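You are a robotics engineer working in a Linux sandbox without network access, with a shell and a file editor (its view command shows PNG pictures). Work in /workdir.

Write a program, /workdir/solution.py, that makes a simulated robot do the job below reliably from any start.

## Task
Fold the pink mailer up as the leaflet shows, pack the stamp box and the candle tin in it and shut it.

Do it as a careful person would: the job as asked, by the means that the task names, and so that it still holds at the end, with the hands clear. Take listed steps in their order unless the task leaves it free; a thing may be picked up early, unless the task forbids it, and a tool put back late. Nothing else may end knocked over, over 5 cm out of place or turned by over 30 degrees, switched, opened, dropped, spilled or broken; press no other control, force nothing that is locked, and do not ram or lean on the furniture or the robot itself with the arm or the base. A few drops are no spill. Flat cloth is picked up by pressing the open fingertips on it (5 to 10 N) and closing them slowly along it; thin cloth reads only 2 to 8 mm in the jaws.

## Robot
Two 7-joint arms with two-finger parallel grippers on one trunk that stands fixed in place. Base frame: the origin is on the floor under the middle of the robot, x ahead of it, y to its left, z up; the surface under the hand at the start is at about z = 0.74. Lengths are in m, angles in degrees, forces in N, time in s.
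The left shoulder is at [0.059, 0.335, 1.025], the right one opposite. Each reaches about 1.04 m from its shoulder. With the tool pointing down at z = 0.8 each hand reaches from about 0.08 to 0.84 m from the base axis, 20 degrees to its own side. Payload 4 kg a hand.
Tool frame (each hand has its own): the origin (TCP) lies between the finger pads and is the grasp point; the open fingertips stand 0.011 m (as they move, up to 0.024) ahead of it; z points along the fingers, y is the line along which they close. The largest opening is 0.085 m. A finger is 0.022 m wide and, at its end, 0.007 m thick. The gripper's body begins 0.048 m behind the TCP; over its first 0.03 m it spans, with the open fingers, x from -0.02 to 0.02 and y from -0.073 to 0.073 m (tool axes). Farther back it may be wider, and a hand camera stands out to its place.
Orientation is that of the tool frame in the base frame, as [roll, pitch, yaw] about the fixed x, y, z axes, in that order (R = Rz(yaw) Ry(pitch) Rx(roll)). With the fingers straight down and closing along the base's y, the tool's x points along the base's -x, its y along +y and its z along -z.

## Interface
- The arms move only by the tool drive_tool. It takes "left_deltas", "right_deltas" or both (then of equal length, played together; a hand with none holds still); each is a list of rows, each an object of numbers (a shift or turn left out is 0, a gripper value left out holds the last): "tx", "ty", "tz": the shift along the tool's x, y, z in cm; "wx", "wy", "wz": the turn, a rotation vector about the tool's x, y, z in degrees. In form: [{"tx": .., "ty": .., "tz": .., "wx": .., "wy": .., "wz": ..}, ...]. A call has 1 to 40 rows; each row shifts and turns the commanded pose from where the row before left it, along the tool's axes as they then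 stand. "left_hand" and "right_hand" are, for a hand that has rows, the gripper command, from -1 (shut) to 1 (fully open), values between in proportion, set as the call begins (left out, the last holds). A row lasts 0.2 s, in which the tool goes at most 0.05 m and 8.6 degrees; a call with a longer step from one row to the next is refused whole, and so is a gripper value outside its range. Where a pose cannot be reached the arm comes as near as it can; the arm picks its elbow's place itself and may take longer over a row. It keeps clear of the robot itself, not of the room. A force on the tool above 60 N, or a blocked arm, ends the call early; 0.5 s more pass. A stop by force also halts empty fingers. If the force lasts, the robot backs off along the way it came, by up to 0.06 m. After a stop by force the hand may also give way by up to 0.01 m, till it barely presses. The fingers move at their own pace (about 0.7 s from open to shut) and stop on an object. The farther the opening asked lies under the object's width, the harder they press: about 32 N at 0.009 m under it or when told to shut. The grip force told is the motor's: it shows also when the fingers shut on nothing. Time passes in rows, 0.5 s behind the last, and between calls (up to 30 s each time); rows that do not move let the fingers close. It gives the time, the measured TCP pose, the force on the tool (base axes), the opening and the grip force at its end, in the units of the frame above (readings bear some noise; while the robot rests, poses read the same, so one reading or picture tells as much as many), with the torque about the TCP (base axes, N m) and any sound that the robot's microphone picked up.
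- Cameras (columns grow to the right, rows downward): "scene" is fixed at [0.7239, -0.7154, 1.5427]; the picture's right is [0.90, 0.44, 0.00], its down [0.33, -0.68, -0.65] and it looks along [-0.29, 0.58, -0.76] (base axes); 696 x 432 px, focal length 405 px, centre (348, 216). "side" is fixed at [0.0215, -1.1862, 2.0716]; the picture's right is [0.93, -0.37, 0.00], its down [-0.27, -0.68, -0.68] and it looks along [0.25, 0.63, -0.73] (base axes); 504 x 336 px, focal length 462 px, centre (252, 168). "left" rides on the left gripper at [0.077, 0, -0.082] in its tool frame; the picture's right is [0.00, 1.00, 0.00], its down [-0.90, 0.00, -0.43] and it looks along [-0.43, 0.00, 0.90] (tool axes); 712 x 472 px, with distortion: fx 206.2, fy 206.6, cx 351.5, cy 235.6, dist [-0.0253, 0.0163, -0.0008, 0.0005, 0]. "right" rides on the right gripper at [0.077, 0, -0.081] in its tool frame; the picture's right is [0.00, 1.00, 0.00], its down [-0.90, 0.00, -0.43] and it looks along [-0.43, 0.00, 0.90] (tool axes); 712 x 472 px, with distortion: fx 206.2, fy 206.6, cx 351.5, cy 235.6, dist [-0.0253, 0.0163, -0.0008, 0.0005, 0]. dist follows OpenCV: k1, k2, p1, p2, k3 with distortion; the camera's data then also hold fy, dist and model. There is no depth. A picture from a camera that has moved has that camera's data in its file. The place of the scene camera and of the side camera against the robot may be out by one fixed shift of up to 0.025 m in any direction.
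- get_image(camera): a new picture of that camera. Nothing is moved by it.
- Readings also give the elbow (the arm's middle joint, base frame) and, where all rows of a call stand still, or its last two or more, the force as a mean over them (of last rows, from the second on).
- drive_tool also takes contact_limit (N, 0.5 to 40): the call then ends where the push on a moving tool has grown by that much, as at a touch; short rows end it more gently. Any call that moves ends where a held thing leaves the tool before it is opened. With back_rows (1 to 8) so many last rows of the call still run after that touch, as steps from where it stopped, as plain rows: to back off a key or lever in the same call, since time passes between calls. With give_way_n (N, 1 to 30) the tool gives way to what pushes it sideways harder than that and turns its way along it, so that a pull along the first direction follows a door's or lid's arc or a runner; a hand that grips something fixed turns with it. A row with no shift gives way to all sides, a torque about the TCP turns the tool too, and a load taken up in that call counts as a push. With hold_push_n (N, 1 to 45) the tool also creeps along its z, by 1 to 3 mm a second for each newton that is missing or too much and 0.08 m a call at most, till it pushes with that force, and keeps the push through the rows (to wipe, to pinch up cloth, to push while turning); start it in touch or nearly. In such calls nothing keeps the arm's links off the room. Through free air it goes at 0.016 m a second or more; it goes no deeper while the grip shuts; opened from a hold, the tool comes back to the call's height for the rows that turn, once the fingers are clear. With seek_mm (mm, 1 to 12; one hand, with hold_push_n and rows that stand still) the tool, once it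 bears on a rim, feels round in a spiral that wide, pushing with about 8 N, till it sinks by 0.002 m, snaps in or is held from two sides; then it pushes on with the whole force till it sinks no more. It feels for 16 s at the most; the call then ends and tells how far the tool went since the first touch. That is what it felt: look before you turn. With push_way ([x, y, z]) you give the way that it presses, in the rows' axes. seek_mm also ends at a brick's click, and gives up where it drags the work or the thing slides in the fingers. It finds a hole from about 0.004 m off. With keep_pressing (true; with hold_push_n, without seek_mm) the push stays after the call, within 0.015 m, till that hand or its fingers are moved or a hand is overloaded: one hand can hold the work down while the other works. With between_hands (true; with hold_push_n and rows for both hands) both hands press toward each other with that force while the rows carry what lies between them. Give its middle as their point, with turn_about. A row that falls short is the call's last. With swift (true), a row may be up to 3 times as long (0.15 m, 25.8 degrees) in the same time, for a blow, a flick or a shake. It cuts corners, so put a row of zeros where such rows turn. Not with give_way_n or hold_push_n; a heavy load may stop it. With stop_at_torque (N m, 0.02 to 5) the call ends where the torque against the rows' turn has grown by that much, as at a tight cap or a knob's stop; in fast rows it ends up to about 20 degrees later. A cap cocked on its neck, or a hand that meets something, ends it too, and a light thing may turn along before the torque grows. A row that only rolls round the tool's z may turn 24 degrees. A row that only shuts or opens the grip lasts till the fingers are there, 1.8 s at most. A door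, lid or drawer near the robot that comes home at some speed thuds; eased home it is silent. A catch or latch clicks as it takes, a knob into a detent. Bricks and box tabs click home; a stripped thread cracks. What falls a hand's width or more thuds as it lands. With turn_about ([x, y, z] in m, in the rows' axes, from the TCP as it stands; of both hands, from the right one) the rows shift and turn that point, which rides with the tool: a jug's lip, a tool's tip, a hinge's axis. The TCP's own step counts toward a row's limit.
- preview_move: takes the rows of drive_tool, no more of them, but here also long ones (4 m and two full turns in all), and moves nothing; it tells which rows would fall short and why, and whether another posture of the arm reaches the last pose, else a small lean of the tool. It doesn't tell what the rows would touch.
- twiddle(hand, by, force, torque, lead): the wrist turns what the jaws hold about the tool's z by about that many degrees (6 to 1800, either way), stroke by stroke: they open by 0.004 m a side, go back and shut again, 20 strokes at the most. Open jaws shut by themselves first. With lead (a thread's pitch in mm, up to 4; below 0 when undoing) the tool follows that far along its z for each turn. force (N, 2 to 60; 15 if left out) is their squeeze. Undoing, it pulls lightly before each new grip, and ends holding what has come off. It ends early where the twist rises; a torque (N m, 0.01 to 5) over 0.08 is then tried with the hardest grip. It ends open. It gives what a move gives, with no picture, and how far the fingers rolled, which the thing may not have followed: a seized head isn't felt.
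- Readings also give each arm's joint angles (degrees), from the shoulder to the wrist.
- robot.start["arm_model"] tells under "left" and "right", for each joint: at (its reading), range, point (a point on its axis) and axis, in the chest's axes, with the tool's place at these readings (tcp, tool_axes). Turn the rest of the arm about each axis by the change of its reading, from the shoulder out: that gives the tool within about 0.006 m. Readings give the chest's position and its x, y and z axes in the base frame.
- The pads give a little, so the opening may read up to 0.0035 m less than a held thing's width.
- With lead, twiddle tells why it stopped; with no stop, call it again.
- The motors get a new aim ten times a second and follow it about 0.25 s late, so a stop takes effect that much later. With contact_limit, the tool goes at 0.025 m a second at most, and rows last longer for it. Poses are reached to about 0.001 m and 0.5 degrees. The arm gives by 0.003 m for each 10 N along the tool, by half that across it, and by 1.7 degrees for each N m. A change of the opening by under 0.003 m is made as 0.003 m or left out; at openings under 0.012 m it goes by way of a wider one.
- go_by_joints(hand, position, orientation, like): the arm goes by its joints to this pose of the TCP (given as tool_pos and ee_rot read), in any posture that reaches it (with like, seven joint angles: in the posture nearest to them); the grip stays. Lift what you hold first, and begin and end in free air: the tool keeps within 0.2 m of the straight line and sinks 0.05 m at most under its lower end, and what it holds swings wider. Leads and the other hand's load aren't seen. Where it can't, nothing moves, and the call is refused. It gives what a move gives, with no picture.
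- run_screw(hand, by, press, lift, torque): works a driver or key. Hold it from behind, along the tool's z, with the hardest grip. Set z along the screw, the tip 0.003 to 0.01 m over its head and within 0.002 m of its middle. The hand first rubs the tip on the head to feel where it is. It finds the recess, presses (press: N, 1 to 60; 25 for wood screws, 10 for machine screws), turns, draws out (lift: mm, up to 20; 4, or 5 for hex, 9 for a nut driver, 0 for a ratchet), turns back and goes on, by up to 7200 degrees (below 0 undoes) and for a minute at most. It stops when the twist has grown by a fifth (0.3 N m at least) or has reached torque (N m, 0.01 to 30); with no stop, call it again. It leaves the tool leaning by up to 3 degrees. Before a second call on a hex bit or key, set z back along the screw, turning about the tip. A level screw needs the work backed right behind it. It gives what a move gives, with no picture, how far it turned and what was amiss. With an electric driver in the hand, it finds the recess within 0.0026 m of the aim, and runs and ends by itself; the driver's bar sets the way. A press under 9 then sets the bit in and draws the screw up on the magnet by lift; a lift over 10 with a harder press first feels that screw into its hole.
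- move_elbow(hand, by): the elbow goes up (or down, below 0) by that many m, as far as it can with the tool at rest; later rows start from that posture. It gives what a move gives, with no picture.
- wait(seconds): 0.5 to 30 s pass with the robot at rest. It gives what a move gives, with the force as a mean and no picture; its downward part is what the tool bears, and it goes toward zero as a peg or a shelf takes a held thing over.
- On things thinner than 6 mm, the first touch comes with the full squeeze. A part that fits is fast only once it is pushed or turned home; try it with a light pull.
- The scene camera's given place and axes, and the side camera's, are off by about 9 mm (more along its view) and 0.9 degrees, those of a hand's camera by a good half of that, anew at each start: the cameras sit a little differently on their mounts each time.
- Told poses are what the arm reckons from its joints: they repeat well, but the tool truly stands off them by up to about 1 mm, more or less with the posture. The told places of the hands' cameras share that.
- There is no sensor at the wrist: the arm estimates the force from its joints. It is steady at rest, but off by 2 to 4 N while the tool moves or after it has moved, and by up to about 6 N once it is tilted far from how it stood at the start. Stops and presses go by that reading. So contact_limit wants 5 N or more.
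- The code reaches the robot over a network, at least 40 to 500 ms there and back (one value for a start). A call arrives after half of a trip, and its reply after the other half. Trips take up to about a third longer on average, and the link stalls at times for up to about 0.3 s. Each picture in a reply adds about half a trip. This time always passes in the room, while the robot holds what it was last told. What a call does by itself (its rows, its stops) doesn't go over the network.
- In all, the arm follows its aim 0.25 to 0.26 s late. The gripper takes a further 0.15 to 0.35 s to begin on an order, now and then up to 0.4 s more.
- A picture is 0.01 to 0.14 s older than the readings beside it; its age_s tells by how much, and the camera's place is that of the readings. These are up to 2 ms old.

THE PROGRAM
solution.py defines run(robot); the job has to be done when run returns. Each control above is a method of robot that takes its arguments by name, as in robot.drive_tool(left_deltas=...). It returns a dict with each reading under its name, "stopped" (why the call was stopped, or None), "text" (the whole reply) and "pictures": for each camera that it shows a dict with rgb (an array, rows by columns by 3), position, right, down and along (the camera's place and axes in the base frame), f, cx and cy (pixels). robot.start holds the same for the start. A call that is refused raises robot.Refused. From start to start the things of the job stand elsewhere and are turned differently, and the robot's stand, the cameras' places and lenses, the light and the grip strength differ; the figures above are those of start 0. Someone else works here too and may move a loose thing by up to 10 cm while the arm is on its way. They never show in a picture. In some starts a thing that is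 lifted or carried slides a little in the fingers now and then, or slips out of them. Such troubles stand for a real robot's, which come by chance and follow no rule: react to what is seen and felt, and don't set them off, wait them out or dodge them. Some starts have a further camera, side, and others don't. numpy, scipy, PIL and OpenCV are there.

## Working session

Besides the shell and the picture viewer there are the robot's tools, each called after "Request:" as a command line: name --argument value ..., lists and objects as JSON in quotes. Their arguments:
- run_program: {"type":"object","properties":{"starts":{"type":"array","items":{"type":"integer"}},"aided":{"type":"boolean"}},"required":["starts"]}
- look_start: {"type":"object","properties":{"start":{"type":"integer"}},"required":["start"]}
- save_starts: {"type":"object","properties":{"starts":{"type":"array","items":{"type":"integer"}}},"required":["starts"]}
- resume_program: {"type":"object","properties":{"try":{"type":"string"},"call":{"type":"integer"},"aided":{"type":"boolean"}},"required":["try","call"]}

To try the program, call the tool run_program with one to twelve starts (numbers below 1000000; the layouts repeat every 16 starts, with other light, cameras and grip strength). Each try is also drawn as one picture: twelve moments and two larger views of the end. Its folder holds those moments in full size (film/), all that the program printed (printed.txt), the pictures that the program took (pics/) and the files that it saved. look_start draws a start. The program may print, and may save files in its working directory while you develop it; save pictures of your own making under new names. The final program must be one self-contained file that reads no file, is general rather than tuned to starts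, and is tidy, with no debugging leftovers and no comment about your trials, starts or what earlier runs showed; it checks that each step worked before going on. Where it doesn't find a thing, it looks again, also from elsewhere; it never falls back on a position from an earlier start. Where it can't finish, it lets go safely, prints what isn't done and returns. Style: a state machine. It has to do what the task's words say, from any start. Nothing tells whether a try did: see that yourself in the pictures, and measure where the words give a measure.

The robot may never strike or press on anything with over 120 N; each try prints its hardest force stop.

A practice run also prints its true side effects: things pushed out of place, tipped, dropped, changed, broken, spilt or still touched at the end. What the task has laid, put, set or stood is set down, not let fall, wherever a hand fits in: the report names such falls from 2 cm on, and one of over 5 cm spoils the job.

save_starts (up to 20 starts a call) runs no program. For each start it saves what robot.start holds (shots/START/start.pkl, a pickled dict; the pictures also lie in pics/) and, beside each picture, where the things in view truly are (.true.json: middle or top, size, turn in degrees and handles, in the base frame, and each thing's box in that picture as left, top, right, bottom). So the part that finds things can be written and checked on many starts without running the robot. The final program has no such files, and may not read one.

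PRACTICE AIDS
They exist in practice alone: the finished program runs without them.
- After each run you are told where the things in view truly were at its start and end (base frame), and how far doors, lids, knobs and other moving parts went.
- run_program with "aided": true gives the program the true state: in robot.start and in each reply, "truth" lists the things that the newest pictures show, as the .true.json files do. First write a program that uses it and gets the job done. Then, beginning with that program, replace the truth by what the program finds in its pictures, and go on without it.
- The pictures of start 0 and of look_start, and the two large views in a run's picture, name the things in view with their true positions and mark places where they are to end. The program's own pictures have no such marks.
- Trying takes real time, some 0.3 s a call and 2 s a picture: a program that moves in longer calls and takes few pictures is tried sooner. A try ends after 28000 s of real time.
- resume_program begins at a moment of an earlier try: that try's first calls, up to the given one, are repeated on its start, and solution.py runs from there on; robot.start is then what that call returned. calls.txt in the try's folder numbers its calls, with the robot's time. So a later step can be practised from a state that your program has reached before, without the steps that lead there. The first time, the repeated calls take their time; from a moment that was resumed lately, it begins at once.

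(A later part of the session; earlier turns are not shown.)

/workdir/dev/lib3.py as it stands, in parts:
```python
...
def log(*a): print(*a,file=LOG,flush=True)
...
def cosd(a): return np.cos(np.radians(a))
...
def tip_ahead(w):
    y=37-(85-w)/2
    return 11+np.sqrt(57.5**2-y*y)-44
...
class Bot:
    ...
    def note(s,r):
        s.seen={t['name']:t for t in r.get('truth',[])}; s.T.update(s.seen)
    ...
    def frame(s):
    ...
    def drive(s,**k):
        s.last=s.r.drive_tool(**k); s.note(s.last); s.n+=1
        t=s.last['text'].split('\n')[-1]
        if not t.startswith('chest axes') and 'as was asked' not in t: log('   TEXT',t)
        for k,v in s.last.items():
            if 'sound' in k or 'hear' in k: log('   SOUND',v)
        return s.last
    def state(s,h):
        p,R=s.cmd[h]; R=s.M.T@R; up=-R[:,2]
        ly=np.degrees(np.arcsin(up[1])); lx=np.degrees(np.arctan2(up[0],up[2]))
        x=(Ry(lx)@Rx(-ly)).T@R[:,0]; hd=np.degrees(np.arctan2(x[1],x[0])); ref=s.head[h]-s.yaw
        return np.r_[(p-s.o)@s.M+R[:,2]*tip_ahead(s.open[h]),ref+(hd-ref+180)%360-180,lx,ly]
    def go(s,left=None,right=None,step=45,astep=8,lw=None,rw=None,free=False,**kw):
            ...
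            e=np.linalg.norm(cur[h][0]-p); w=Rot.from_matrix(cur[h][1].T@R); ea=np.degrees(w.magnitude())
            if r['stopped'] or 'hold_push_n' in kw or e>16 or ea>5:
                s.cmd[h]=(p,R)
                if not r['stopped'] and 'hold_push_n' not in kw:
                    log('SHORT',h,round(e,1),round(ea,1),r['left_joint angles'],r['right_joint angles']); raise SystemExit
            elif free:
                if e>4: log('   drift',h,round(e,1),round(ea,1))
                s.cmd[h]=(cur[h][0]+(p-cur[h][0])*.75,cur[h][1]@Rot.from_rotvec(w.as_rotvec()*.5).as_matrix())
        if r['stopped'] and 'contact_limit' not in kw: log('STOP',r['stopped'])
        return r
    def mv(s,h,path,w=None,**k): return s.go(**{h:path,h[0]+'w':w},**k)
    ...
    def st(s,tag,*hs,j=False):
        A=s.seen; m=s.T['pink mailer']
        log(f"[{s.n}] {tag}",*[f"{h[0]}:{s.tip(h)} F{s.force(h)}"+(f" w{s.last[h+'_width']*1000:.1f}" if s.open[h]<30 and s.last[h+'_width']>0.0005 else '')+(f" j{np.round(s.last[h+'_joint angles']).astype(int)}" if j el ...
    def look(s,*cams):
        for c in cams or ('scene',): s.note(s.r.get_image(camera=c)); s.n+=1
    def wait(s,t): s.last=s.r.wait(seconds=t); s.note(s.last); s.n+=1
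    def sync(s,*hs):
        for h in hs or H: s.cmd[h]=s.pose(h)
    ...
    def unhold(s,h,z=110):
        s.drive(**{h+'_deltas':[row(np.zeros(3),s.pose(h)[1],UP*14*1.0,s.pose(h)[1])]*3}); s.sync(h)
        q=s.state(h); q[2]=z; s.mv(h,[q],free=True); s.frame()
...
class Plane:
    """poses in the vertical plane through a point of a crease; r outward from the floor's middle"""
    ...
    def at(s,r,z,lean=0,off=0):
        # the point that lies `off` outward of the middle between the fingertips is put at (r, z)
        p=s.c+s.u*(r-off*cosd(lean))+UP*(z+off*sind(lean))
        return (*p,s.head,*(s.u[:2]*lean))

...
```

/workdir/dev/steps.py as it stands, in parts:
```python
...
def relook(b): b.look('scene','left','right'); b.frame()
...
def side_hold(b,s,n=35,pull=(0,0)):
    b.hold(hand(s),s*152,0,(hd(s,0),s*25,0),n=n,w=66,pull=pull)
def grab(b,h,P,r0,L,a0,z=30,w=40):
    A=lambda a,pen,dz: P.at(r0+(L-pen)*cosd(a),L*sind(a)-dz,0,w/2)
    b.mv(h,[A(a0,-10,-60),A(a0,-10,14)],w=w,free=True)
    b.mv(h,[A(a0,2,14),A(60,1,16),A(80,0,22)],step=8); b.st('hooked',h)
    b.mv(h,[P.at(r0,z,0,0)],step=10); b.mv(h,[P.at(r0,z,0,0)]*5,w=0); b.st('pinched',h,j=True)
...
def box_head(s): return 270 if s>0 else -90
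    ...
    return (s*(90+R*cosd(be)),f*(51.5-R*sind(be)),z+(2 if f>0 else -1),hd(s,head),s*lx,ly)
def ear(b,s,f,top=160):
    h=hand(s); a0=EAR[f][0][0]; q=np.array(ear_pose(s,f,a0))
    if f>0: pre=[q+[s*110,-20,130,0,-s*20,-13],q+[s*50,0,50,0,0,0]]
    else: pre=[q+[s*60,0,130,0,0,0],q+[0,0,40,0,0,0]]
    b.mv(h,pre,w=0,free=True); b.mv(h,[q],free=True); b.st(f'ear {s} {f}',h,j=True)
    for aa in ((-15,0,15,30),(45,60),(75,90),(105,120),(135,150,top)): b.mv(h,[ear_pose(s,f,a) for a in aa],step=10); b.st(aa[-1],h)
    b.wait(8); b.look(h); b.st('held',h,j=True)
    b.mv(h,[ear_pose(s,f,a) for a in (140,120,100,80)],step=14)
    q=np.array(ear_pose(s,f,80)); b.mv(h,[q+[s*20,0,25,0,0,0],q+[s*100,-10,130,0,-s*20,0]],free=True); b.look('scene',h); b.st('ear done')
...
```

```bash
cd /workdir; dev/l 190 | grep -v drift
```

```text
/workdir/runs/026_start7
[3] ready l:[-147.5   17.7  135.2] F[ 2.   0.7 -0.8] j[  8  30  -2 100 -27  49 -82] r:[141.7  21.3 136.3] F[0.8 0.6 0.1] j[  2  30  -7 100 -25  49 -82] | lfe=-17 rfe=-17 lbe=-12 rbe=-12 li=3
[9] hold r:[151.2   0.1   4.1] F[-0.6 -1.  34.7] j[ -7  46 -16 112 -34  25 -63] | lfe=-17 rfe=-17 lbe=-12 rbe=-12 li=35 ri=34 | at [-0. -0.] -91.0 
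[11] ear -1 1 l:[-115.    81.3   12.8] F[1.2 2.2 1. ] j[ -2  61  -8  74 -34  64 -67] | B=82 rfe=-17 lbe=-12 rbe=-12 li=35 ri=34 | at [-0. -0.] -91.0 
[12] 30 l:[-127.2   44.2   12.2] F[ 1.   2.8 -0.5] | lfe=-17 rfe=-17 lbe=26 rbe=-12 li=35 ri=34 | at [-0. -0.] -91.0 
[13] 60 l:[-118.7   28.1   11.7] F[-0.5  2.  -0.4] | lfe=-17 rfe=-17 lbe=55 rbe=-12 li=35 ri=34 | at [-0. -0.] -91.0 
[14] 90 l:[-100.2   18.1   11.9] F[-1.3  0.7  0.3] | lfe=-17 rfe=-17 lbe=90 rbe=-12 li=35 ri=34 | at [-0. -0.] -91.0 
[15] 120 l:[-84.1  16.7  12.5] F[-1.3 -0.6 -0.4] | B=85 lfe=-19 rfe=-17 lbe=116 rbe=-12 li=35 ri=34 | at [-0. -0.] -91.0 
[16] 160 l:[-73.6  28.   15.3] F[-25.7  -5.9  12.8] | B=73 lfe=-17 rfe=-17 lbe=133 rbe=-12 li=35 ri=34 | at [11. -2.] -89.0 
[18] held l:[-73.3  28.6  15.3] F[-25.   -5.4  12. ] j[ -5  58 -56 123 -62 -47 -42] | B=72 lfe=-17 rfe=-17 lbe=134 rbe=-12 li=35 ri=34 | at [11. -2.] -88.0 
[22] ear done | F=79 B=72 rfe=-17 lbe=79 rbe=-12 li=35 ri=34 | at [11. -3.] -88.0 
   TEXT stopped in row 1 (left hand): the force on the tool passed its limit at 72 N (the readings are from after the stop); the commanded pose is now the measured one
STOP stopped in row 1 (left hand): the force on the tool passed its limit at 72 N (the readings are from after the stop); the commanded pose is now the measured one
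[24] ear -1 -1 l:[-111.3  -85.8   46.3] F[-3.1 -4.5  6.9] j[ 13  31 -26 130  72  13  77] | F=71 lfe=-17 rfe=-17 lbe=79 rbe=-12 li=35 ri=34 | at [11. -2.] -88.0 
   TEXT stopped in row 4 (left hand): the force on the tool passed its limit at 81 N (the readings are from after the stop); the commanded pose is now the measured one
STOP stopped in row 4 (left hand): the force on the tool passed its limit at 81 N (the readings are from after the stop); the commanded pose is now the measured one
[25] 30 l:[-112.4  -83.8   45.6] F[-2.2 -1.1  5. ] | F=70 lfe=-18 rfe=-17 lbe=79 rbe=-12 li=35 ri=34 | at [11. -0.] -89.0 
   TEXT stopped in row 5 (left hand): the force on the tool passed its limit at 64 N (the readings are from after the stop); the commanded pose is now the measured one
STOP stopped in row 5 (left hand): the force on the tool passed its limit at 64 N (the readings are from after the stop); the commanded pose is now the measured one
[26] 60 l:[-121.6  -58.3   45.3] F[-1.7 -1.6  2.4] | F=99 lfe=-11 rfe=-17 lbe=79 rbe=-12 lo=7 ro=-28 li=35 ri=29 | at [11.  2.] -88.0 7
   TEXT stops so far: 3, the hardest at 81 N
SHORT left 21.7 0.4 [10.2, 40.8, 1.5, 114.9, 116.2, -34.4, 48.2] [-7.5, 44.6, -15.4, 111.6, -34.6, 23.6, -63.0]
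```

```bash
cd /workdir
cat > dev/coll.py <<'E'
import numpy as np
from scipy.spatial.transform import Rotation as Rot
def Rz(a): return Rot.from_euler('z',a,degrees=True).as_matrix()
def Ry(a): return Rot.from_euler('y',a,degrees=True).as_matrix()
def Rx(a): return Rot.from_euler('x',a,degrees=True).as_matrix()
sind=lambda a: np.sin(np.radians(a)); cosd=lambda a: np.cos(np.radians(a))
DOWN=np.diag([-1.,1,-1])
def tool(cam,lx=0,ly=0): return Ry(lx)@Rx(-ly)@Rz(cam+180)@DOWN
def prism(poly,hx,d=4):
    P=[];poly=np.array(poly,float)
    for a,b in zip(poly,np.roll(poly,-1,0)):
        n=max(1,int(np.linalg.norm(b-a)/d))
        for t in np.arange(n)/n:
            for x in np.linspace(-hx,hx,max(3,int(2*hx/d/1.5))): P.append((x,*(a+(b-a)*t)))
    return np.array(P)
def link(a,b,r):
    a=np.array(a);b=np.array(b);u=(b-a)/np.linalg.norm(b-a);n=np.array([-u[1],u[0]])
    return [a-u*r*.7+n*r*.7,a+n*r,b+n*r,b+u*r*.7+n*r*.7,b+u*r,b+u*r*.7-n*r*.7,b-n*r,a-n*r,a-u*r*.7-n*r*.7,a-u*r]
def gripper(w):
    """points in tool axes from the fingertip centre; second value marks the fingertips"""
    y=37-(85-w)/2; J=np.array([13.2+y,60.9+np.sqrt(57.5**2-y*y)]); tip=J[1]+44.5
    C=J+[18,-6.5]; t=0.8*(85-w)/85; D=np.array([30.6+31.5*np.cos(t)+3.76*np.sin(t),54.9+31.5*np.sin(t)-3.76*np.cos(t)])
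    f=[prism([(w/2,tip),(w/2+6.5,tip),(w/2+7.5,tip-19),(w/2,tip-19)],11,3)]
    o=[prism([(w/2,tip-19),(w/2+7.5,tip-19),(w/2+12,tip-27),C+[5,4],C+[4,-5],J+[-5,-5],(w/2,tip-38)],13),prism(link(C,D,6),9),prism(link((13.2,60.9),J,6),19.5),prism(link((30.6,54.9),D,7),11)]
    f=np.vstack(f);o=np.vstack(o); f=np.vstack([f,f*[1,-1,1]]); o=np.vstack([o,o*[1,-1,1]])
    base=prism([(-40,0),(40,0),(40,60),(25,75),(-25,75),(-40,60)],30,6)
    a=np.radians(np.arange(0,360,12)); cyl=np.array([(42*np.cos(k),42*np.sin(k),z) for k in a for z in np.arange(-150,45,10)])
    cam=prism([(-46,63),(46,63),(46,23),(-46,23)],16.5,6)+[86.5,0,0]; vis=prism([(-46,13),(46,13),(46,-37),(-46,-37)],22,8)+[63,0,0]
    blk=prism([(-25,63),(25,63),(25,18),(-25,18)],14,6)+[-44,0,0]
    P=np.vstack([f,o,base,cyl,cam,vis,blk]); P[:,2]-=tip
    return P,np.arange(len(P))<len(f)
G={}
def hand(q,w=0):
    if w not in G: G[w]=gripper(w)
    P,m=G[w]; return P@tool(*q[3:]).T+np.array(q[:3]),m
def panels(A):
    """name -> (R, origin, polygon in the panel's own plane)"""
    out={'floor':(np.eye(3),np.array([0,0,1.3]),[(-93,-51.5),(93,-51.5),(93,51.5),(-93,51.5)])}
    def add(n,par,at,turn,poly):
        R,o,_=out[par]; out[n]=(R@Rz(turn)@Rx(A.get(n,0)),o+R@np.array([*at,0]),poly)
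    rect=lambda h,L: [(-h,0),(h,0),(h,L),(-h,L)]
    add('F','floor',(0,-51.5),180,rect(90,63)); add('B','floor',(0,51.5),0,rect(90,63)); add('Lid','B',(0,63),0,rect(82,100)); add('T','Lid',(0,100),0,rect(78,56))
    for s,c in ((1,'r'),(-1,'l')):
        add(c+'o','floor',(93.3*s,0),-90*s,rect(52,63)); add(c+'t',c+'o',(0,63),0,rect(52,7)); add(c+'i',c+'t',(0,7),0,rect(47,61))
        ear=[(2.5,0),(60.5,0),(60.5,25),(45,45),(2.5,45)]; wing=[(0,0),(3,18),(8,28),(26,43),(51,52),(76,54),(100,0)]
        add(c+'be','B',(90*s,0),-90*s,[(-s*h,e) for h,e in ear]); add(c+'fe','F',(-90*s,0),90*s,[(s*h,e) for h,e in ear]); add(c+'w','Lid',(82*s,0),-90*s,[(-s*h,e) for h,e in wing])
    return out
def pdist(P,pan):
    R,o,poly=pan; L=(P-o)@R; poly=np.array(poly,float); e=np.roll(poly,-1,0)-poly
    if np.sum(poly[:,0]*e[:,1]-poly[:,1]*e[:,0])<0: poly=poly[::-1]; e=np.roll(poly,-1,0)-poly
    n=np.c_[e[:,1],-e[:,0]]/np.linalg.norm(e,axis=1)[:,None]
    d=(L[:,:2]@n.T-(poly*n).sum(1)).max(1); z=np.abs(L[:,2])-1.3
    return np.hypot(np.maximum(d,0),np.maximum(z,0))+np.minimum(np.maximum(d,z),0)
def clear(q,A,w=0,work=(),skip=('floor',)):
    P,m=hand(q,w); out={'table':P[~m,2].min()}
    for n,p in panels(A).items():
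        if n in skip: continue
        d=pdist(P,p)
        if n in work: out[n+'*']=d[m].min(); out[n]=d[~m].min()
        else: out[n]=d.min()
    return out
def show(tag,q,A,w=0,work=(),lim=12):
    c=clear(q,A,w,work); print(tag,np.round(q).astype(int),' '.join(f'{k}={v:.0f}' for k,v in sorted(c.items(),key=lambda k:k[1]) if v<lim))
def wrist(q,x0,y0,s):
    p=np.array(q[:3])-tool(*q[3:])[:,2]*310
    return np.linalg.norm([x0+p[1]-59,y0-p[0]+s*335,740+p[2]-1025])
E
cat > /tmp/t.py <<'E'
import sys; sys.path.insert(0,'/workdir/dev')
from coll import *
def pose(f,a,R,lx,ly,head,z):
    T=tool(head,lx,ly); n=np.array([sind(a),f*cosd(a),0]); sup=1.3+11*abs(T[:,0]@n)+6.5*abs(T[:,1]@n)
    be=a-np.degrees(np.arcsin(sup/R))
    return (90+R*cosd(be),f*(51.5-R*sind(be)),z,head,lx,ly)
for f,name,other in ((1,'rbe',{'rfe':-17}),(1,'rbe',{'rfe':91}),(-1,'rfe',{'rbe':-12}),(-1,'rfe',{'rbe':91})):
  print(name,other)
  for heads in ([-90],[-45],[0]) if f>0 else ([-90],):
    for a in (-25,0,30,60,90,120,140,160):
        A={'F':88,'B':87,'ri':35,'li':35,name:a,**other}; best=None
        for head in heads:
            for lx in range(0,50,5):
                for ly in range(-30,30,5):
                    q=pose(f,a,37,lx,ly,head,11); P,m=hand(q); pn=panels(A)
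                    c=[pdist(P[::2],pn[k]).min() for k in ('F','B','Lid','rw','ri','rfe' if f>0 else 'rbe') if a<150 or k!=('B' if f>0 else 'F')]
                    s=min(min(c),3*pdist(P[~m],pn[name]).min(),P[~m,2].min()-3,14)-.01*np.hypot(lx,ly)
                    if best is None or s>best[0]: best=(s,q)
        show(f'  {a:4d}',best[1],A,work=(name,))
E
time python3 /tmp/t.py
```

```text
rbe {'rfe': -17}
   -25 [115  78  11 -90  35  25] rbe*=-0 rbe=2 rw=11
     0 [125  63  11 -90  30  25] rbe*=-1 rbe=4 ro=9
    30 [126  43  11 -90  45  25] rbe*=-1 ro=1 ri=7 rbe=10 rw=12
    60 [118  28  11 -90  30 -10] rbe*=-0 ro=3 rbe=5
    90 [ 99  16  11 -90  25 -20] rbe*=1 ro=2 rbe=5
   120 [ 81  15  11 -90  20 -20] rbe*=0 rbe=6 ro=7
   140 [ 72  19  11 -90  10 -20] rbe*=1 rbe=6
   160 [ 62  28  11 -90   0 -25] rbe*=1 rbe=7
   -25 [115  79  11 -45  45  25] rbe*=-1 rbe=4
     0 [124  65  11 -45  40  10] rbe*=-0 rbe=5 ro=7
    30 [126  42  11 -45  40  10] rbe*=0 ro=1 rbe=9
    60 [115  25  11 -45  40  15] rbe*=-0 ro=1 rw=6 rbe=11
    90 [102  17  11 -45  25 -20] rbe*=0 ro=2 rbe=6 F=10 ri=11 rfe=12
   120 [ 84  15  11 -45  10 -15] rbe*=0 rbe=4 ro=5 Lid=11 rw=11
   140 [ 70  20  11 -45  20 -20] rbe*=1 rbe=8 F=11
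   160 [ 62  27  11 -45   0 -20] rbe*=1 rbe=6 Lid=8 F=8 rw=9
   -25 [117  76  11   0  35  25] rbe*=-0 rbe=3 table=10
     0 [126  59  11   0  30  25] rbe*=-1 rbe=3 ro=5
    30 [126  43  11   0  40   5] rbe*=-1 ro=1 rbe=4 rw=10
    60 [118  28  11   0  35 -10] rbe*=-0 ro=1 rbe=5
    90 [101  16  11   0  30 -10] rbe*=0 ro=2 rbe=8 rw=10
   120 [ 85  15  11   0  10 -15] rbe*=0 rbe=2 F=3 rw=4 rfe=5 ro=5 Lid=9
   140 [70 20 11  0 45 -5] rbe*=1 ri=2 rw=4 table=6 rbe=8 B=8 ro=11
   160 [ 60  30  11   0  30 -25] rfe=-1 F=-0 rbe*=1 ri=4 rw=5 rbe=10
rbe {'rfe': 91}
   -25 [115  78  11 -90  35  25] rbe*=-0 rbe=2 rw=11
     0 [125  63  11 -90  30  25] rbe*=-1 rbe=4 ro=9
    30 [126  43  11 -90  45  25] rbe*=-1 ro=1 ri=7 rbe=10 rw=12
    60 [118  28  11 -90  30 -10] rbe*=-0 ro=3 rbe=5
    90 [ 98  15  11 -90  35 -15] rbe*=1 ro=2 rfe=9 rbe=11
   120 [ 80  16  11 -90  45 -10] rbe*=0 rfe=5 ri=8 rw=8 ro=8
   140 [ 72  19  11 -90  15 -15] rbe*=1 rfe=1 rbe=5 rw=6 Lid=7
   160 [ 62  27  11 -90   0 -20] rbe*=1 rbe=6 rfe=7 Lid=9 rw=9
   -25 [115  79  11 -45  45  25] rbe*=-1 rbe=4
     0 [124  65  11 -45  40  10] rbe*=-0 rbe=5 ro=7
    30 [126  42  11 -45  40  10] rbe*=0 ro=1 rbe=9
    60 [115  25  11 -45  40  15] rbe*=-0 ro=1 rw=6 rbe=11
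    90 [102  17  11 -45  25 -15] rbe*=0 ro=2 rbe=5 rfe=8 rw=9
   120 [ 84  15  11 -45  15 -10] rfe=-1 rbe*=0 rw=1 rbe=5 ro=5 Lid=6
   140 [ 71  20  11 -45   5 -20] rbe*=1 rfe=1 rbe=5 F=7 ro=12
   160 [ 62  27  11 -45   0 -20] rbe*=1 rbe=6 Lid=8 F=8 rw=9
   -25 [117  76  11   0  35  25] rbe*=-0 rbe=3 table=10
     0 [126  59  11   0  30  25] rbe*=-1 rbe=3 ro=5
    30 [126  43  11   0  40   5] rbe*=-1 ro=1 rbe=4 rw=10
    60 [118  28  11   0  35 -10] rbe*=-0 ro=1 rbe=5
    90 [101  16  11   0  30 -10] rbe*=0 ro=2 rbe=8 rw=10
   120 [82 15 11  0 45  0] rbe*=0 ri=2 ro=3 rw=3 rfe=8 table=9 rbe=11
   140 [ 72  19  11   0   0 -25] F=0 rbe*=0 rfe=1 rbe=3
   160 [ 60  30  11   0  20 -25] rfe=-1 F=-0 rbe*=1 rw=6 Lid=7 rbe=8
rfe {'rbe': -12}
   -25 [116 -78  11 -90   0 -30] rfe*=-0 rfe=6
     0 [125 -63  11 -90   0 -25] rfe*=-1 rfe=5
    30 [126 -45  11 -90  15 -20] rfe*=-0 rfe=5 ro=5
    60 [117 -26  11 -90  25 -15] rfe*=-0 ro=3 rfe=5
    90 [ 97 -15  11 -90  35  -5] rfe*=-0 ro=4 rfe=8
   120 [ 83 -15  11 -90  35  -5] rfe*=0 rfe=5 ro=7
   140 [ 72 -19  11 -90  35   0] rfe*=0 rfe=5
   160 [ 62 -27  11 -90  45   5] rfe*=0 rfe=5 F=8
rfe {'rbe': 91}
   -25 [116 -78  11 -90   0 -30] rfe*=-0 rfe=6
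     0 [125 -63  11 -90   0 -25] rfe*=-1 rfe=5
    30 [126 -45  11 -90  15 -20] rfe*=-0 rfe=5 ro=5
    60 [117 -26  11 -90  25 -15] rfe*=-0 ro=3 rfe=5
    90 [ 99 -16  11 -90  35 -20] rfe*=-0 ro=2 rfe=5 F=11
   120 [ 83 -15  11 -90  40 -10] rfe*=0 rfe=6 ro=7 rbe=11
   140 [ 72 -19  11 -90  45  -5] rfe*=0 rfe=6 F=10
   160 [ 62 -27  11 -90  45   5] rfe*=0 rfe=5 F=8
real	0m9.827s
user	0m9.914s
sys	0m0.036s
```

```bash
cd /workdir; cat > /tmp/t.py <<'E'
import sys; sys.path.insert(0,'/workdir/dev')
from coll import *
def pose(f,a,R,lx,ly,head,z):
    T=tool(head,lx,ly); n=np.array([sind(a),f*cosd(a),0]); sup=1.3+11*abs(T[:,0]@n)+6.5*abs(T[:,1]@n)
    be=a-np.degrees(np.arcsin(sup/R))
    return (90+R*cosd(be),f*(51.5-R*sind(be)),z,head,lx,ly)
EAR={1:[(-32,39,32,18),(0,39,32,18),(30,38,32,8),(60,37,31,-8),(90,36,27,-18),(120,36,18,-20),(140,36,8,-21),(165,36,0,-22)],
-1:[(-36,37,8,-18),(0,37,10,-18),(30,37,18,-15),(60,36,27,-12),(90,36,32,-8),(120,36,33,-3),(140,36,33,3),(165,36,33,8)]}
for f,name,other in ((1,'rbe',{'rfe':-17}),(1,'rbe',{'rfe':91}),(-1,'rfe',{'rbe':91})):
    print(name,other); T=np.array(EAR[f],float)
    for a in (-25,0,15,30,45,60,75,90,105,120,140,160):
        R,lx,ly=[np.interp(a,T[:,0],T[:,k]) for k in (1,2,3)]
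        q=pose(f,a,R,lx,ly,-90,13); show(f'  {a:4d} {wrist(q,490,-10,1):.0f}',q,{'F':88,'B':87,'ri':35,'li':35,name:a,**other},work=(name,))
E
python3 /tmp/t.py
```

```text
rbe {'rfe': -17}
   -25 609 [117  79  13 -90  32  18] rbe*=-1 rbe=0
     0 592 [127  63  13 -90  32  18] rbe*=-1 rbe=2 ro=10
    15 557 [128  54  13 -90  32  13] rbe*=-1 rw=3 rbe=3 ro=8
    30 520 [127  45  13 -90  32   8] rw=-1 rbe*=-1 rbe=4 ro=7 ri=11
    45 469 [124  36  13 -90  32   0] rbe*=-1 rbe=4 ro=7 rw=9
    60 418 [118  27  13 -90  31  -8] rbe*=-0 ro=6 rbe=7
    75 388 [109  21  13 -90  29 -13] rbe*=-0 ro=5 rbe=6 rw=7
    90 364 [ 99  17  13 -90  27 -18] rbe*=1 ro=4 rbe=6
   105 367 [ 89  16  13 -90  22 -19] rbe*=0 rbe=5 ro=5
   120 374 [ 82  16  13 -90  18 -20] rbe*=0 rbe=5 ro=8
   140 401 [ 73  20  13 -90   8 -21] rbe*=1 rbe=6
   160 428 [ 63  28  13 -90   2 -22] rbe*=1 rbe=6
rbe {'rfe': 91}
   -25 609 [117  79  13 -90  32  18] rbe*=-1 rbe=0
     0 592 [127  63  13 -90  32  18] rbe*=-1 rbe=2 ro=10
    15 557 [128  54  13 -90  32  13] rbe*=-1 rw=3 rbe=3 ro=8
    30 520 [127  45  13 -90  32   8] rw=-1 rbe*=-1 rbe=4 ro=7 ri=11
    45 469 [124  36  13 -90  32   0] rbe*=-1 rbe=4 ro=7 rw=9
    60 418 [118  27  13 -90  31  -8] rbe*=-0 ro=6 rbe=7
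    75 388 [109  21  13 -90  29 -13] rbe*=-0 ro=5 rbe=6 rw=7
    90 364 [ 99  17  13 -90  27 -18] rbe*=1 rfe=4 ro=4 rbe=6
   105 367 [ 89  16  13 -90  22 -19] rfe=-1 rbe*=0 rbe=5 ro=5
   120 374 [ 82  16  13 -90  18 -20] rfe=-1 rbe*=0 rbe=5 ro=8
   140 401 [ 73  20  13 -90   8 -21] rfe=-0 rbe*=1 rbe=6
   160 428 [ 63  28  13 -90   2 -22] rbe*=1 rbe=6 rfe=8
rfe {'rbe': 91}
   -25 306 [115 -78  13 -90   9 -18] rfe*=-0 rfe=1
     0 310 [125 -63  13 -90  10 -18] rfe*=-1 rfe=3
    15 315 [127 -55  13 -90  14 -16] rfe*=-1 rfe=3 ro=10
    30 323 [127 -46  13 -90  18 -15] rfe*=-0 rfe=3 ro=7
    45 334 [123 -36  13 -90  22 -14] rfe*=-0 rfe=4 ro=6
    60 347 [117 -27  13 -90  27 -12] rfe*=-0 ro=5 rfe=6
    75 364 [107 -20  13 -90  30 -10] rfe*=-0 ro=6 rfe=7
    90 377 [ 98 -16  13 -90  32  -8] rfe*=-0 rfe=5 ro=6
   105 392 [ 91 -16  13 -90  32  -6] rfe*=0 rfe=4 ro=6 rbe=12
   120 405 [ 83 -16  13 -90  33  -3] rfe*=0 rfe=4 ro=8 rbe=10
   140 436 [ 73 -20  13 -90  33   3] rfe*=0 rfe=6 rbe=7 rw=12
   160 451 [ 63 -28  13 -90  33   7] rfe*=1 rfe=5 F=9 rw=9 rbe=11
```

```bash
cd /workdir; python3 - <<'E'
s=open('/tmp/t.py').read()
s=s[:s.index('EAR=')]+'''
EAR={1:[(-32,39,38,14,-15),(0,39,38,14,-15),(30,38,39,6,-15),(60,37,37,-6,-20),(90,36,30,-14,-30),(120,36,20,-18,-40),(140,36,13,-19,-45),(165,36,8,-20,-45)]}
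for f,name,other in ((1,'rbe',{'rfe':-17}),):
    print(name,other); T=np.array(EAR[f],float)
    for a in (-25,0,15,30,45,60,75,90,105,120,140,160):
        R,lx,ly,hd=[np.interp(a,T[:,0],T[:,k]) for k in (1,2,3,4)]
        q=pose(f,a,R,lx,ly,hd,13); show(f'  {a:4d} {wrist(q,490,-10,1):.0f}',q,{'F':88,'B':87,'ri':35,'li':35,name:a,**other},work=(name,),lim=16)
'''
exec(s)
s=open('dev/steps.py').read()
a=s.index('EAR={'); e=s.index('def ear(')
s=s[:a]+'''EAR={1:[(-34,39,38,14,-15),(0,39,38,14,-15),(30,38,39,6,-15),(60,37,37,-6,-20),(90,36,30,-14,-30),(120,36,20,-18,-40),(140,36,13,-19,-45),(165,36,8,-20,-45)],
    -1:[(-40,37,8,-18,270),(0,37,10,-18,270),(30,37,18,-15,270),(60,36,27,-12,270),(90,36,32,-8,270),(120,36,33,-3,270),(140,36,33,3,270),(165,36,33,8,270)]}
def ear_pose(s,f,a,z=12):
    T=np.array(EAR[f],float); R,lx,ly,head=[np.interp(a,T[:,0],T[:,k]) for k in (1,2,3,4)]
    M=tool(head,lx,ly); n=np.array([sind(a),f*cosd(a),0]); sup=1.3+11*abs(M[:,0]@n)+6.5*abs(M[:,1]@n)
    be=a-np.degrees(np.arcsin(sup/R))
    return (s*(90+R*cosd(be)),f*(51.5-R*sind(be)),z,hd(s,head),s*lx,ly)
'''+s[e:]
s=s.replace("    h=hand(s); a0=EAR[f][0][0]; q=np.array(ear_pose(s,f,a0))\n","    h=hand(s); b.look(h); b.frame(); a0=EAR[f][0][0]; q=np.array(ear_pose(s,f,a0))\n    b.mv(h,[(s*250,-30,200,b.state(h)[3],0,0),(s*250,-30,200,q[3],0,0)],free=True)\n")
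open('dev/steps.py','w').write(s)
s=open('dev/lib3.py').read()
s=s.replace("log('STOP',r['stopped'])","log('STOP',r['stopped']); raise SystemExit")
open('dev/lib3.py','w').write(s)
E
dev/mk <<'E'
side_hold(b,1)
ear(b,-1,1); ear(b,-1,-1); b.unhold('right')
b.mv('left',[(-220,-30,180,-90,0,0),(-220,-30,180,180,0,0)],free=True); relook(b)
side_hold(b,-1)
ear(b,1,1); ear(b,1,-1); relook(b); b.st('end')
E
```

```text
rbe {'rfe': -17}
   -25 586 [118  79  13 -15  38  14] rbe*=-1 rbe=1
     0 569 [128  62  13 -15  38  14] rbe*=1 rbe=3 ro=7
    15 535 [128  49  13 -15  38  10] rbe*=-0 rbe=2 ro=2 rw=6 rt=16
    30 505 [126  41  13 -15  39   6] rbe*=-1 ro=2 rbe=4 rw=8
    45 465 [123  33  13 -18  38   0] rbe*=-1 ro=3 rbe=5 rw=7
    60 427 [117  27  13 -20  37  -6] rbe*=-0 ro=3 rbe=6 rw=7 ri=15
    75 401 [110  21  13 -25  34 -10] rbe*=-0 ro=4 rw=6 rbe=7 ri=12
    90 381 [102  18  13 -30  30 -14] rbe*=0 ro=4 rbe=7 ri=11 rw=14
   105 376 [ 93  16  13 -35  25 -16] rbe*=0 ro=5 rbe=7 F=9 ri=12 rfe=12
   120 378 [ 84  16  13 -40  20 -18] rbe*=0 ro=5 rbe=7 F=9 rfe=13
   140 398 [ 71  21  13 -45  13 -19] rbe*=1 rbe=7 ro=12 F=13 Lid=13 rw=14
   160 415 [ 63  28  13 -45   9 -20] rbe*=1 rbe=7 Lid=8 rw=8 B=12 F=15
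```

Request:
resume_program --try "runs/025_start7" --call 163 --aided true

```text
start 7: the program ran to its end; ended at 343 s after 43 calls; force stops 0; side effects: none; picture: runs/027_start7/film.png
truly, at the start (base frame, m): pink mailer middle [0.481, 0.04, 0.741], turned -74.0 degrees; stamp box middle [0.653, -0.24, 0.751], turned 98.0 degrees; pink mailer inside top [0.485, 0.042, 0.743], turned -74.0 degrees; candle tin middle [0.374, 0.282, 0.753], turned 38.0 degrees; pink mailer left inner wall middle [0.426, 0.226, 0.741], turned to -0.0 degrees (shut 90.0, open 0.0); pink mailer left wall top middle [0.436, 0.194, 0.741], turned to -0.0 degrees (shut 90.0, open 0.0); pink mailer left back ear middle [0.527, 0.171, 0.741], turned to 0.0 degrees (shut 90.0, open 0.0); pink mailer left outer wall middle [0.446, 0.16, 0.741], turned to -0.0 degrees (shut 90.0, open 0.0); pink mailer left lid wing middle [0.609, 0.187, 0.741], turned to 0.0 degrees (shut 90.0, open 0.0); pink mailer left front ear middle [0.371, 0.126, 0.741], turned to -0.0 degrees (shut 90.0, open 0.0); pink mailer back wall middle [0.56, 0.064, 0.741], turned to -0.0 degrees (shut 90.0, open 0.0); pink mailer lid middle [0.639, 0.087, 0.741], turned to -0.0 degrees (shut 90.0, open 0.0); pink mailer tuck flap middle [0.713, 0.109, 0.741], turned to -0.0 degrees (shut 90.0, open 0.0); pink mailer front wall middle [0.401, 0.017, 0.741], turned to 0.0 degrees (shut 90.0, open 0.0)
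truly, at the end (base frame, m): pink mailer middle [0.485, -0.01, 0.741], turned -91.0 degrees; stamp box middle [0.653, -0.24, 0.751], turned 98.0 degrees; pink mailer inside top [0.489, -0.011, 0.743], turned -91.0 degrees; candle tin middle [0.374, 0.282, 0.753], turned 38.0 degrees; pink mailer right lid wing middle [0.555, -0.116, 0.853], turned to 0.1 degrees (shut 90.0, open 0.0); pink mailer right inner wall middle [0.483, -0.199, 0.758], turned to 33.8 degrees (shut 90.0, open 0.0); pink mailer right front ear middle [0.422, -0.121, 0.77], turned to -17.0 degrees (shut 90.0, open 0.0); pink mailer right wall top middle [0.483, -0.17, 0.742], turned to -0.6 degrees (shut 90.0, open 0.0); pink mailer right back ear middle [0.545, -0.123, 0.77], turned to -12.1 degrees (shut 90.0, open 0.0); pink mailer right outer wall middle [0.483, -0.135, 0.742], turned to 0.1 degrees (shut 90.0, open 0.0); pink mailer lid middle [0.556, -0.011, 0.853], turned to 0.5 degrees (shut 90.0, open 0.0); pink mailer left lid wing middle [0.557, 0.094, 0.853], turned to 0.3 degrees (shut 90.0, open 0.0); pink mailer left inner wall middle [0.487, 0.178, 0.759], turned to 34.8 degrees (shut 90.0, open 0.0); pink mailer front wall middle [0.429, -0.01, 0.772], turned to 82.4 degrees (shut 90.0, open 0.0); pink mailer tuck flap middle [0.568, -0.012, 0.929], turned to 1.9 degrees (shut 90.0, open 0.0); pink mailer back wall middle [0.542, -0.011, 0.773], turned to 79.8 degrees (shut 90.0, open 0.0)
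truly, parts that move: pink mailer left inner wall turns from 90 (shut) to 0 (open) degrees: -0 at the start, -0 to 34.8 on the way, 34.8 at the end; pink mailer left wall top turns from 90 (shut) to 0 (open) degrees: -0 at the start, -0 to 0.2 on the way, 0.2 at the end; pink mailer left back ear turns from 90 (shut) to 0 (open) degrees: 0 at the start, -12.1 to 154.7 on the way, 91.7 at the end; pink mailer left outer wall turns from 90 (shut) to 0 (open) degrees: -0 at the start, -0 to -0 on the way, 0 at the end; pink mailer left lid wing turns from 90 (shut) to 0 (open) degrees: 0 at the start, 0 to 0.3 on the way, 0.3 at the end; pink mailer left front ear turns from 90 (shut) to 0 (open) degrees: -0 at the start, -17.1 to 153.8 on the way, 90.8 at the end; pink mailer back wall turns from 90 (shut) to 0 (open) degrees: -0 at the start, -0 to 87.7 on the way, 79.8 at the end; pink mailer lid turns from 90 (shut) to 0 (open) degrees: -0 at the start, -0 to 0.5 on the way, 0.5 at the end
```

```bash
cd /workdir; dev/l 190 | grep -v drift
```

```text
/workdir/runs/027_start7
[3] ready l:[-147.5   17.7  135.2] F[ 2.   0.7 -0.8] j[  8  30  -2 100 -27  49 -82] r:[141.7  21.3 136.3] F[0.8 0.6 0.1] j[  2  30  -7 100 -25  49 -82] | lfe=-17 rfe=-17 lbe=-12 rbe=-12 li=3
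[9] hold r:[151.2   0.1   4.1] F[-0.6 -1.  34.7] j[ -7  46 -16 112 -34  25 -63] | lfe=-17 rfe=-17 lbe=-12 rbe=-12 li=35 ri=34 | at [-0. -0.] -91.0 
[13] ear -1 1 l:[-112.7   83.5   12.6] F[ 0.6  0.5 -0.6] j[  0  62  -5  72 -37  66 -81] | B=82 rfe=-17 lbe=-12 rbe=-12 li=35 ri=34 | at [-0. -0.] -91.0 
[14] 30 l:[-126.9   40.6   10.8] F[-0.5  2.7  0.8] | lfe=-17 rfe=-17 lbe=28 rbe=-12 li=35 ri=34 | at [-0. -0.] -91.0 
[15] 60 l:[-117.6   25.6   11.3] F[-1.4  0.8  1. ] | lfe=-17 rfe=-17 lbe=56 rbe=-12 li=35 ri=34 | at [-0. -0.] -91.0 
[16] 90 l:[-102.1   16.9   10.8] F[-0.8 -0.  -0.4] | B=88 lfe=-17 rfe=-17 lbe=88 rbe=-12 li=35 ri=34 | at [-0. -0.] -91.0 
[17] 120 l:[-83.5  15.4  11.1] F[ 0.3 -1.4 -0.8] | B=85 lfe=-17 rfe=-17 lbe=118 rbe=-12 li=35 ri=34 | at [-0. -0.] -91.0 
[18] 160 l:[-62.8  26.9  10.8] F[ 1.6 -2.2  0.7] | F=89 B=80 lfe=-17 rfe=-17 lbe=155 rbe=-12 ri=34 | at [-0. -0.] -91.0 
[20] held l:[-62.9  27.1  10.7] F[ 1.3 -1.9  0.8] j[  3  52 -47 112 -90 -36 -66] | F=89 B=80 lfe=-17 rfe=-17 lbe=155 rbe=-12 ri=34 | at [-0. -0.] -91.0 
[24] ear done | F=89 B=80 lfe=-17 rfe=-17 rbe=-12 li=35 ri=34 | at [-0. -0.] -91.0 
[29] ear -1 -1 l:[-106.9  -84.2   12.2] F[ 0.9 -1.7  0.3] j[ 55  36  24 134  57 -11  84] | F=89 lfe=-17 rfe=-17 lbe=92 rbe=-12 li=35 ri=34 | at [-0. -0.] -91.0 
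[30] 30 l:[-127.4  -45.7   12.6] F[-1.7 -1.2  0.3] | F=89 lfe=29 rfe=-17 lbe=92 rbe=-12 li=35 ri=34 | at [-0. -0.] -91.0 
[31] 60 l:[-116.8  -27.1   12.3] F[ 0.1 -1.7  0.5] | F=91 lfe=58 rfe=-17 lbe=92 rbe=-12 li=35 ri=34 | at [-0. -0.] -91.0 
[32] 90 l:[-98.1 -16.2  12. ] F[-0.2 -0.7  0.7] | F=91 lfe=88 rfe=-17 lbe=92 rbe=-12 li=35 ri=34 | at [-0. -0.] -91.0 
[33] 120 l:[-83.  -15.7  12.1] F[ 0.3  1.6 -0.6] | F=90 lfe=115 rfe=-17 lbe=92 rbe=-12 li=35 ri=34 | at [-0. -0.] -91.0 
[34] 160 l:[-63.5 -27.6  12.1] F[-0.4  1.6  0.2] | F=83 B=80 lfe=154 rfe=-17 lbe=92 rbe=-12 li=35 ri=34 | at [-0. -0.] -91.0 
[36] held l:[-63.6 -27.6  12.3] F[-0.9  1.2  0. ] j[ 23  48  17 106 115 -53  44] | F=82 B=80 lfe=153 rfe=-17 lbe=92 rbe=-12 li=35 ri=34 | at [-0. -0.] -91.0 
[40] ear done | F=82 B=80 lfe=91 rfe=-17 rbe=-12 li=35 ri=34 | at [-0. -0.] -91.0 
   TEXT stopped in row 2 (right hand): the held thing left the tool; the commanded pose is now the measured one
SHORT left 1.3 40.7 [58.6, 77.1, 122.5, 103.0, 111.8, -117.4, -175.2] [-3.3, 31.4, -9.9, 108.6, -30.2, 41.9, -72.8]
```

```bash
cd /workdir; tail -3 runs/027_start7/calls.txt
cat >> dev/steps.py <<'E'
def home(b,h,head,x=240,y=-40,z=220):
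    s=1 if h=='right' else -1; m=hd(s,head)
    q=b.state(h)
    if q[2]<z-30: q[2]=z-30; b.mv(h,[q],free=True)
    R=b.M@tool(head); p=b.o+b.M@[s*x,y,z]-R[:,2]*tip_ahead(b.open[h])
    like=[15-.12*m,20,-.18*m,110,.07*m,55,-110+.94*m]
    b.last=b.r.go_by_joints(hand=h,position=list(p/1000),orientation=list(Rot.from_matrix(R).as_euler('xyz',degrees=True)),like=like); b.note(b.last); b.n+=1
    b.sync(h); b.head[h]=head+b.yaw; b.st('home',h,j=True)
def side_up(b,s):
    h=hand(s); P=Plane((s,0),(0,-5),box_head(s))
    grab(b,h,P,163.2,61,34,z=34)
    C=lambda a: P.at(93.3+69.5*cosd(a),1.3+69.5*sind(a)+33,0)
    for aa in ((10,20,30),(45,60),(75,88)): b.mv(h,[C(a) for a in aa],step=10); b.st(aa[-1],h)
    b.wait(3); b.mv(h,[C(a) for a in (70,50)],step=14); b.mv(h,[C(50)]*4,w=30); q=np.array(C(50)); q[2]+=50; b.mv(h,[q],free=True); b.look('scene',h); b.st('side up')
E
python3 - <<'E'
s=open('/workdir/dev/steps.py').read()
s=s.replace("    b.mv(h,[(s*250,-30,200,b.state(h)[3],0,0),(s*250,-30,200,q[3],0,0)],free=True)\n","    home(b,h,q[3]); b.look(h); b.frame()\n").replace("h=hand(s); b.look(h); b.frame(); a0=","h=hand(s); a0=")
s=s.replace("    for aa in ((-15,0,15,30),(45,60),(75,90),(105,120),(135,150,top)): b.mv(h,[ear_pose(s,f,a) for a in aa],step=10); b.st(aa[-1],h)\n","    b.mv(h,[ear_pose(s,f,a) for a in (*range(-15,151,15),top)],step=10)\n")
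open('/workdir/dev/steps.py','w').write(s)
s=open('/workdir/dev/lib3.py').read()
s=s.replace("if not t.startswith('chest axes') and","if not t.startswith('chest axes') and 'held thing left' not in t and")
open('/workdir/dev/lib3.py','w').write(s)
E
dev/mk <<'E'
home(b,'left',180); relook(b)
side_hold(b,-1)
ear(b,1,1); ear(b,1,-1); home(b,'right',270); relook(b); b.st('ears')
side_up(b,1); b.look('left','side')
E
```

```text
204 334.9 s drive_tool
205 336.1 s drive_tool
206 343.2 s drive_tool
```

Request:
resume_program --try "runs/027_start7" --call 205 --aided true

```text
start 7: the program ran to its end; ended at 452 s after 59 calls; force stops 0; side effects: order box left roll is still touched; order box left inner is still touched; picture: runs/028_start7/film.png
truly, at the start (base frame, m): pink mailer middle [0.481, 0.04, 0.741], turned -74.0 degrees; stamp box middle [0.653, -0.24, 0.751], turned 98.0 degrees; pink mailer inside top [0.485, 0.042, 0.743], turned -74.0 degrees; candle tin middle [0.374, 0.282, 0.753], turned 38.0 degrees; pink mailer left inner wall middle [0.426, 0.226, 0.741], turned to -0.0 degrees (shut 90.0, open 0.0); pink mailer left wall top middle [0.436, 0.194, 0.741], turned to -0.0 degrees (shut 90.0, open 0.0); pink mailer left back ear middle [0.527, 0.171, 0.741], turned to 0.0 degrees (shut 90.0, open 0.0); pink mailer left outer wall middle [0.446, 0.16, 0.741], turned to -0.0 degrees (shut 90.0, open 0.0); pink mailer left lid wing middle [0.609, 0.187, 0.741], turned to 0.0 degrees (shut 90.0, open 0.0); pink mailer left front ear middle [0.371, 0.126, 0.741], turned to -0.0 degrees (shut 90.0, open 0.0); pink mailer back wall middle [0.56, 0.064, 0.741], turned to -0.0 degrees (shut 90.0, open 0.0); pink mailer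 lid middle [0.639, 0.087, 0.741], turned to -0.0 degrees (shut 90.0, open 0.0); pink mailer tuck flap middle [0.713, 0.109, 0.741], turned to -0.0 degrees (shut 90.0, open 0.0); pink mailer front wall middle [0.401, 0.017, 0.741], turned to 0.0 degrees (shut 90.0, open 0.0)
truly, at the end (base frame, m): pink mailer middle [0.485, -0.01, 0.742], turned -91.0 degrees; stamp box middle [0.653, -0.24, 0.751], turned 98.0 degrees; pink mailer inside top [0.489, -0.01, 0.743], turned -91.0 degrees; candle tin middle [0.374, 0.282, 0.753], turned 38.0 degrees; pink mailer left wall top middle [0.487, 0.15, 0.741], turned to -0.4 degrees (shut 90.0, open 0.0); pink mailer left outer wall middle [0.487, 0.115, 0.741], turned to -0.0 degrees (shut 90.0, open 0.0); pink mailer left inner wall middle [0.488, 0.182, 0.751], turned to 19.1 degrees (shut 90.0, open 0.0); pink mailer left back ear middle [0.52, 0.079, 0.775], turned to 91.7 degrees (shut 90.0, open 0.0); pink mailer left front ear middle [0.453, 0.08, 0.775], turned to 90.8 degrees (shut 90.0, open 0.0); pink mailer right inner wall middle [0.483, -0.16, 0.821], turned to 27.3 degrees (shut 90.0, open 0.0); pink mailer right lid wing middle [0.551, -0.116, 0.853], turned to 0.1 degrees (shut 90.0, open 0.0); pink mailer right wall top middle [0.483, -0.15, 0.789], turned to 1.4 degrees (shut 90.0, open 0.0); pink mailer right outer wall middle [0.483, -0.125, 0.764], turned to 45.5 degrees (shut 90.0, open 0.0); pink mailer right front ear middle [0.45, -0.098, 0.775], turned to 93.7 degrees (shut 90.0, open 0.0); pink mailer left lid wing middle [0.554, 0.094, 0.853], turned to 0.3 degrees (shut 90.0, open 0.0); pink mailer right back ear middle [0.517, -0.1, 0.775], turned to 91.6 degrees (shut 90.0, open 0.0)
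truly, parts that move: pink mailer left inner wall turns from 90 (shut) to 0 (open) degrees: -0 at the start, -0 to 34.8 on the way, 19.1 at the end; pink mailer left wall top turns from 90 (shut) to 0 (open) degrees: -0 at the start, -3 to 0.2 on the way, -0.4 at the end; pink mailer left back ear turns from 90 (shut) to 0 (open) degrees: 0 at the start, -12.1 to 154.7 on the way, 91.7 at the end; pink mailer left outer wall turns from 90 (shut) to 0 (open) degrees: -0 at the start, -0 to 4.1 on the way, -0 at the end; pink mailer left lid wing turns from 90 (shut) to 0 (open) degrees: 0 at the start, 0 to 0.3 on the way, 0.3 at the end; pink mailer left front ear turns from 90 (shut) to 0 (open) degrees: -0 at the start, -17.1 to 153.8 on the way, 90.8 at the end; pink mailer back wall turns from 90 (shut) to 0 (open) degrees: -0 at the start, -0 to 87.7 on the way, 81.3 at the end; pink mailer lid turns from 90 (shut) to 0 (open) degrees: -0 at the start, -0 to 0.5 on the way, 0.5 at the end
```

```bash
cd /workdir; dev/l 190 | grep -v drift
```

```text
/workdir/runs/028_start7
[3] ready l:[-205.3  -25.9  141.9] F[-1.8 -1.5  0. ] j[ 55  25  58 117 135 -47  29] r:[153.8  -3.6 110.8] F[-0.6  0.7  1. ] j[ -3  31 -10 109 -30  42 -73] | lfe=91 rfe=-17 rbe=-12 li=35 ri=3
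[5] home l:[-239.8  -39.5  219.6] F[ 0.8  1.1 -0.3] j[  15   16    1  100    0   64 -103] | F=82 B=80 T=2 rfe=-17 rbe=-12 li=35 ri=34 | at [-0. -0.] -91.0 
[15] hold l:[-143.7    1.5  -14.9] F[ 1.3 -1.5 33.5] j[ -3  49 -16 109 -32  24 -67] | lfe=91 rfe=-17 lbe=92 rbe=-12 li=18 ri=34 | at [-1. -0.] -91.0 
[17] home r:[240.  -39.9 220. ] F[-1.3  0.9  0.9] j[  14   15    4  102   -1   63 -116] | F=82 B=80 lfe=91 rfe=-17 lbe=92 li=18 ri=34 | at [-0.  0.] -91.0 
[20] ear 1 1 r:[113.6  83.2  11.4] F[1.  0.8 1.9] j[ -5  61 -11  75 -31  63 -84] | B=80 lfe=91 lbe=92 rbe=-12 li=18 ri=34 | at [-0.  0.] -91.0 
[23] held r:[62.7 27.1 11.5] F[-1.3  1.1  0.9] j[  2  50 -46 115 -88 -35 -70] | F=82 B=82 lfe=91 rfe=-17 lbe=92 rbe=154 li=18 | at [-0.  0.] -91.0 
[27] ear done | F=82 B=81 lfe=91 rfe=-17 lbe=92 li=18 ri=34 | at [-0.  0.] -91.0 
[29] home r:[240.1 -40.4 219.6] F[-0.9  0.4  0.5] j[-24  21 -48 100  17  66 150] | F=82 B=81 lfe=91 lbe=92 rbe=92 li=18 ri=34 | at [-0.  0.] -91.0 
[32] ear 1 -1 r:[107.  -84.3  12.2] F[ 0.  -0.4 -0.1] j[ 54  35  24 136  48 -12  93] | F=82 lfe=91 rfe=-17 lbe=92 rbe=92 li=18 ri=34 | at [-0.  0.] -91.0 
[35] held r:[ 63.5 -28.3  11.7] F[0.8 0.5 1.1] j[ 19  47  13 108 116 -50  46] | F=81 B=81 lfe=91 rfe=158 lbe=92 rbe=92 li=19 ri=34 | at [-0.  0.] -91.0 
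[39] ear done | F=81 B=81 lfe=91 rfe=94 lbe=92 li=19 ri=34 | at [-0.  0.] -91.0 
[41] home r:[240.4 -40.1 220. ] F[-0.9  0.2  0.8] j[-23  21 -47 100  17  66 150] | F=81 B=81 lfe=91 rfe=94 lbe=92 li=19 ri=34 | at [-0.  0.] -91.0 
[44] ears | F=81 B=81 lfe=91 rfe=94 lbe=92 li=19 ri=34 | at [-0. -0.] -91.0 
[46] hooked r:[153.5  -4.1  38.2] F[ 0.7 -0.5  1.6] | lfe=91 rfe=94 lbe=92 rbe=92 ro=2 rt=10 li=19 ri=70 | at [-0. -0.] -91.0 
[48] pinched r:[162.9  -4.5  34.4] F[-0.8  0.3  0.6] w2.9 j[ -2  43 -34 104  34  44 129] | lfe=91 rfe=94 lbe=92 rbe=92 ro=4 rt=11 li=19 ri=74 | at [-0. -0.] -91.0 
[49] 30 r:[156.1  -4.6  70. ] F[3.1 1.6 1.8] w2.9 | lfe=91 rfe=94 lbe=92 rbe=92 lo=4 ro=20 rt=8 li=19 ri=58 | at [-0. -0.] -91.0 4
[50] 60 r:[127.9  -4.7  96. ] F[ 1.5  2.1 -0.3] w2.9 | lfe=91 rfe=94 lbe=92 rbe=92 lo=2 ro=58 li=19 ri=29 | at [-0. -0.] -91.0 2
[51] 88 r:[ 96.3  -4.4 103.8] F[1.8 3.  0.1] w2.9 | lfe=91 rfe=94 lbe=92 rbe=92 lo=2 ro=86 rt=-3 li=19 ri=6 | at [-0. -0.] -91.0 2
[57] side up | lfe=91 rfe=94 lbe=92 rbe=92 ro=46 li=19 ri=27 | at [-0. -0.] -91.0 
```

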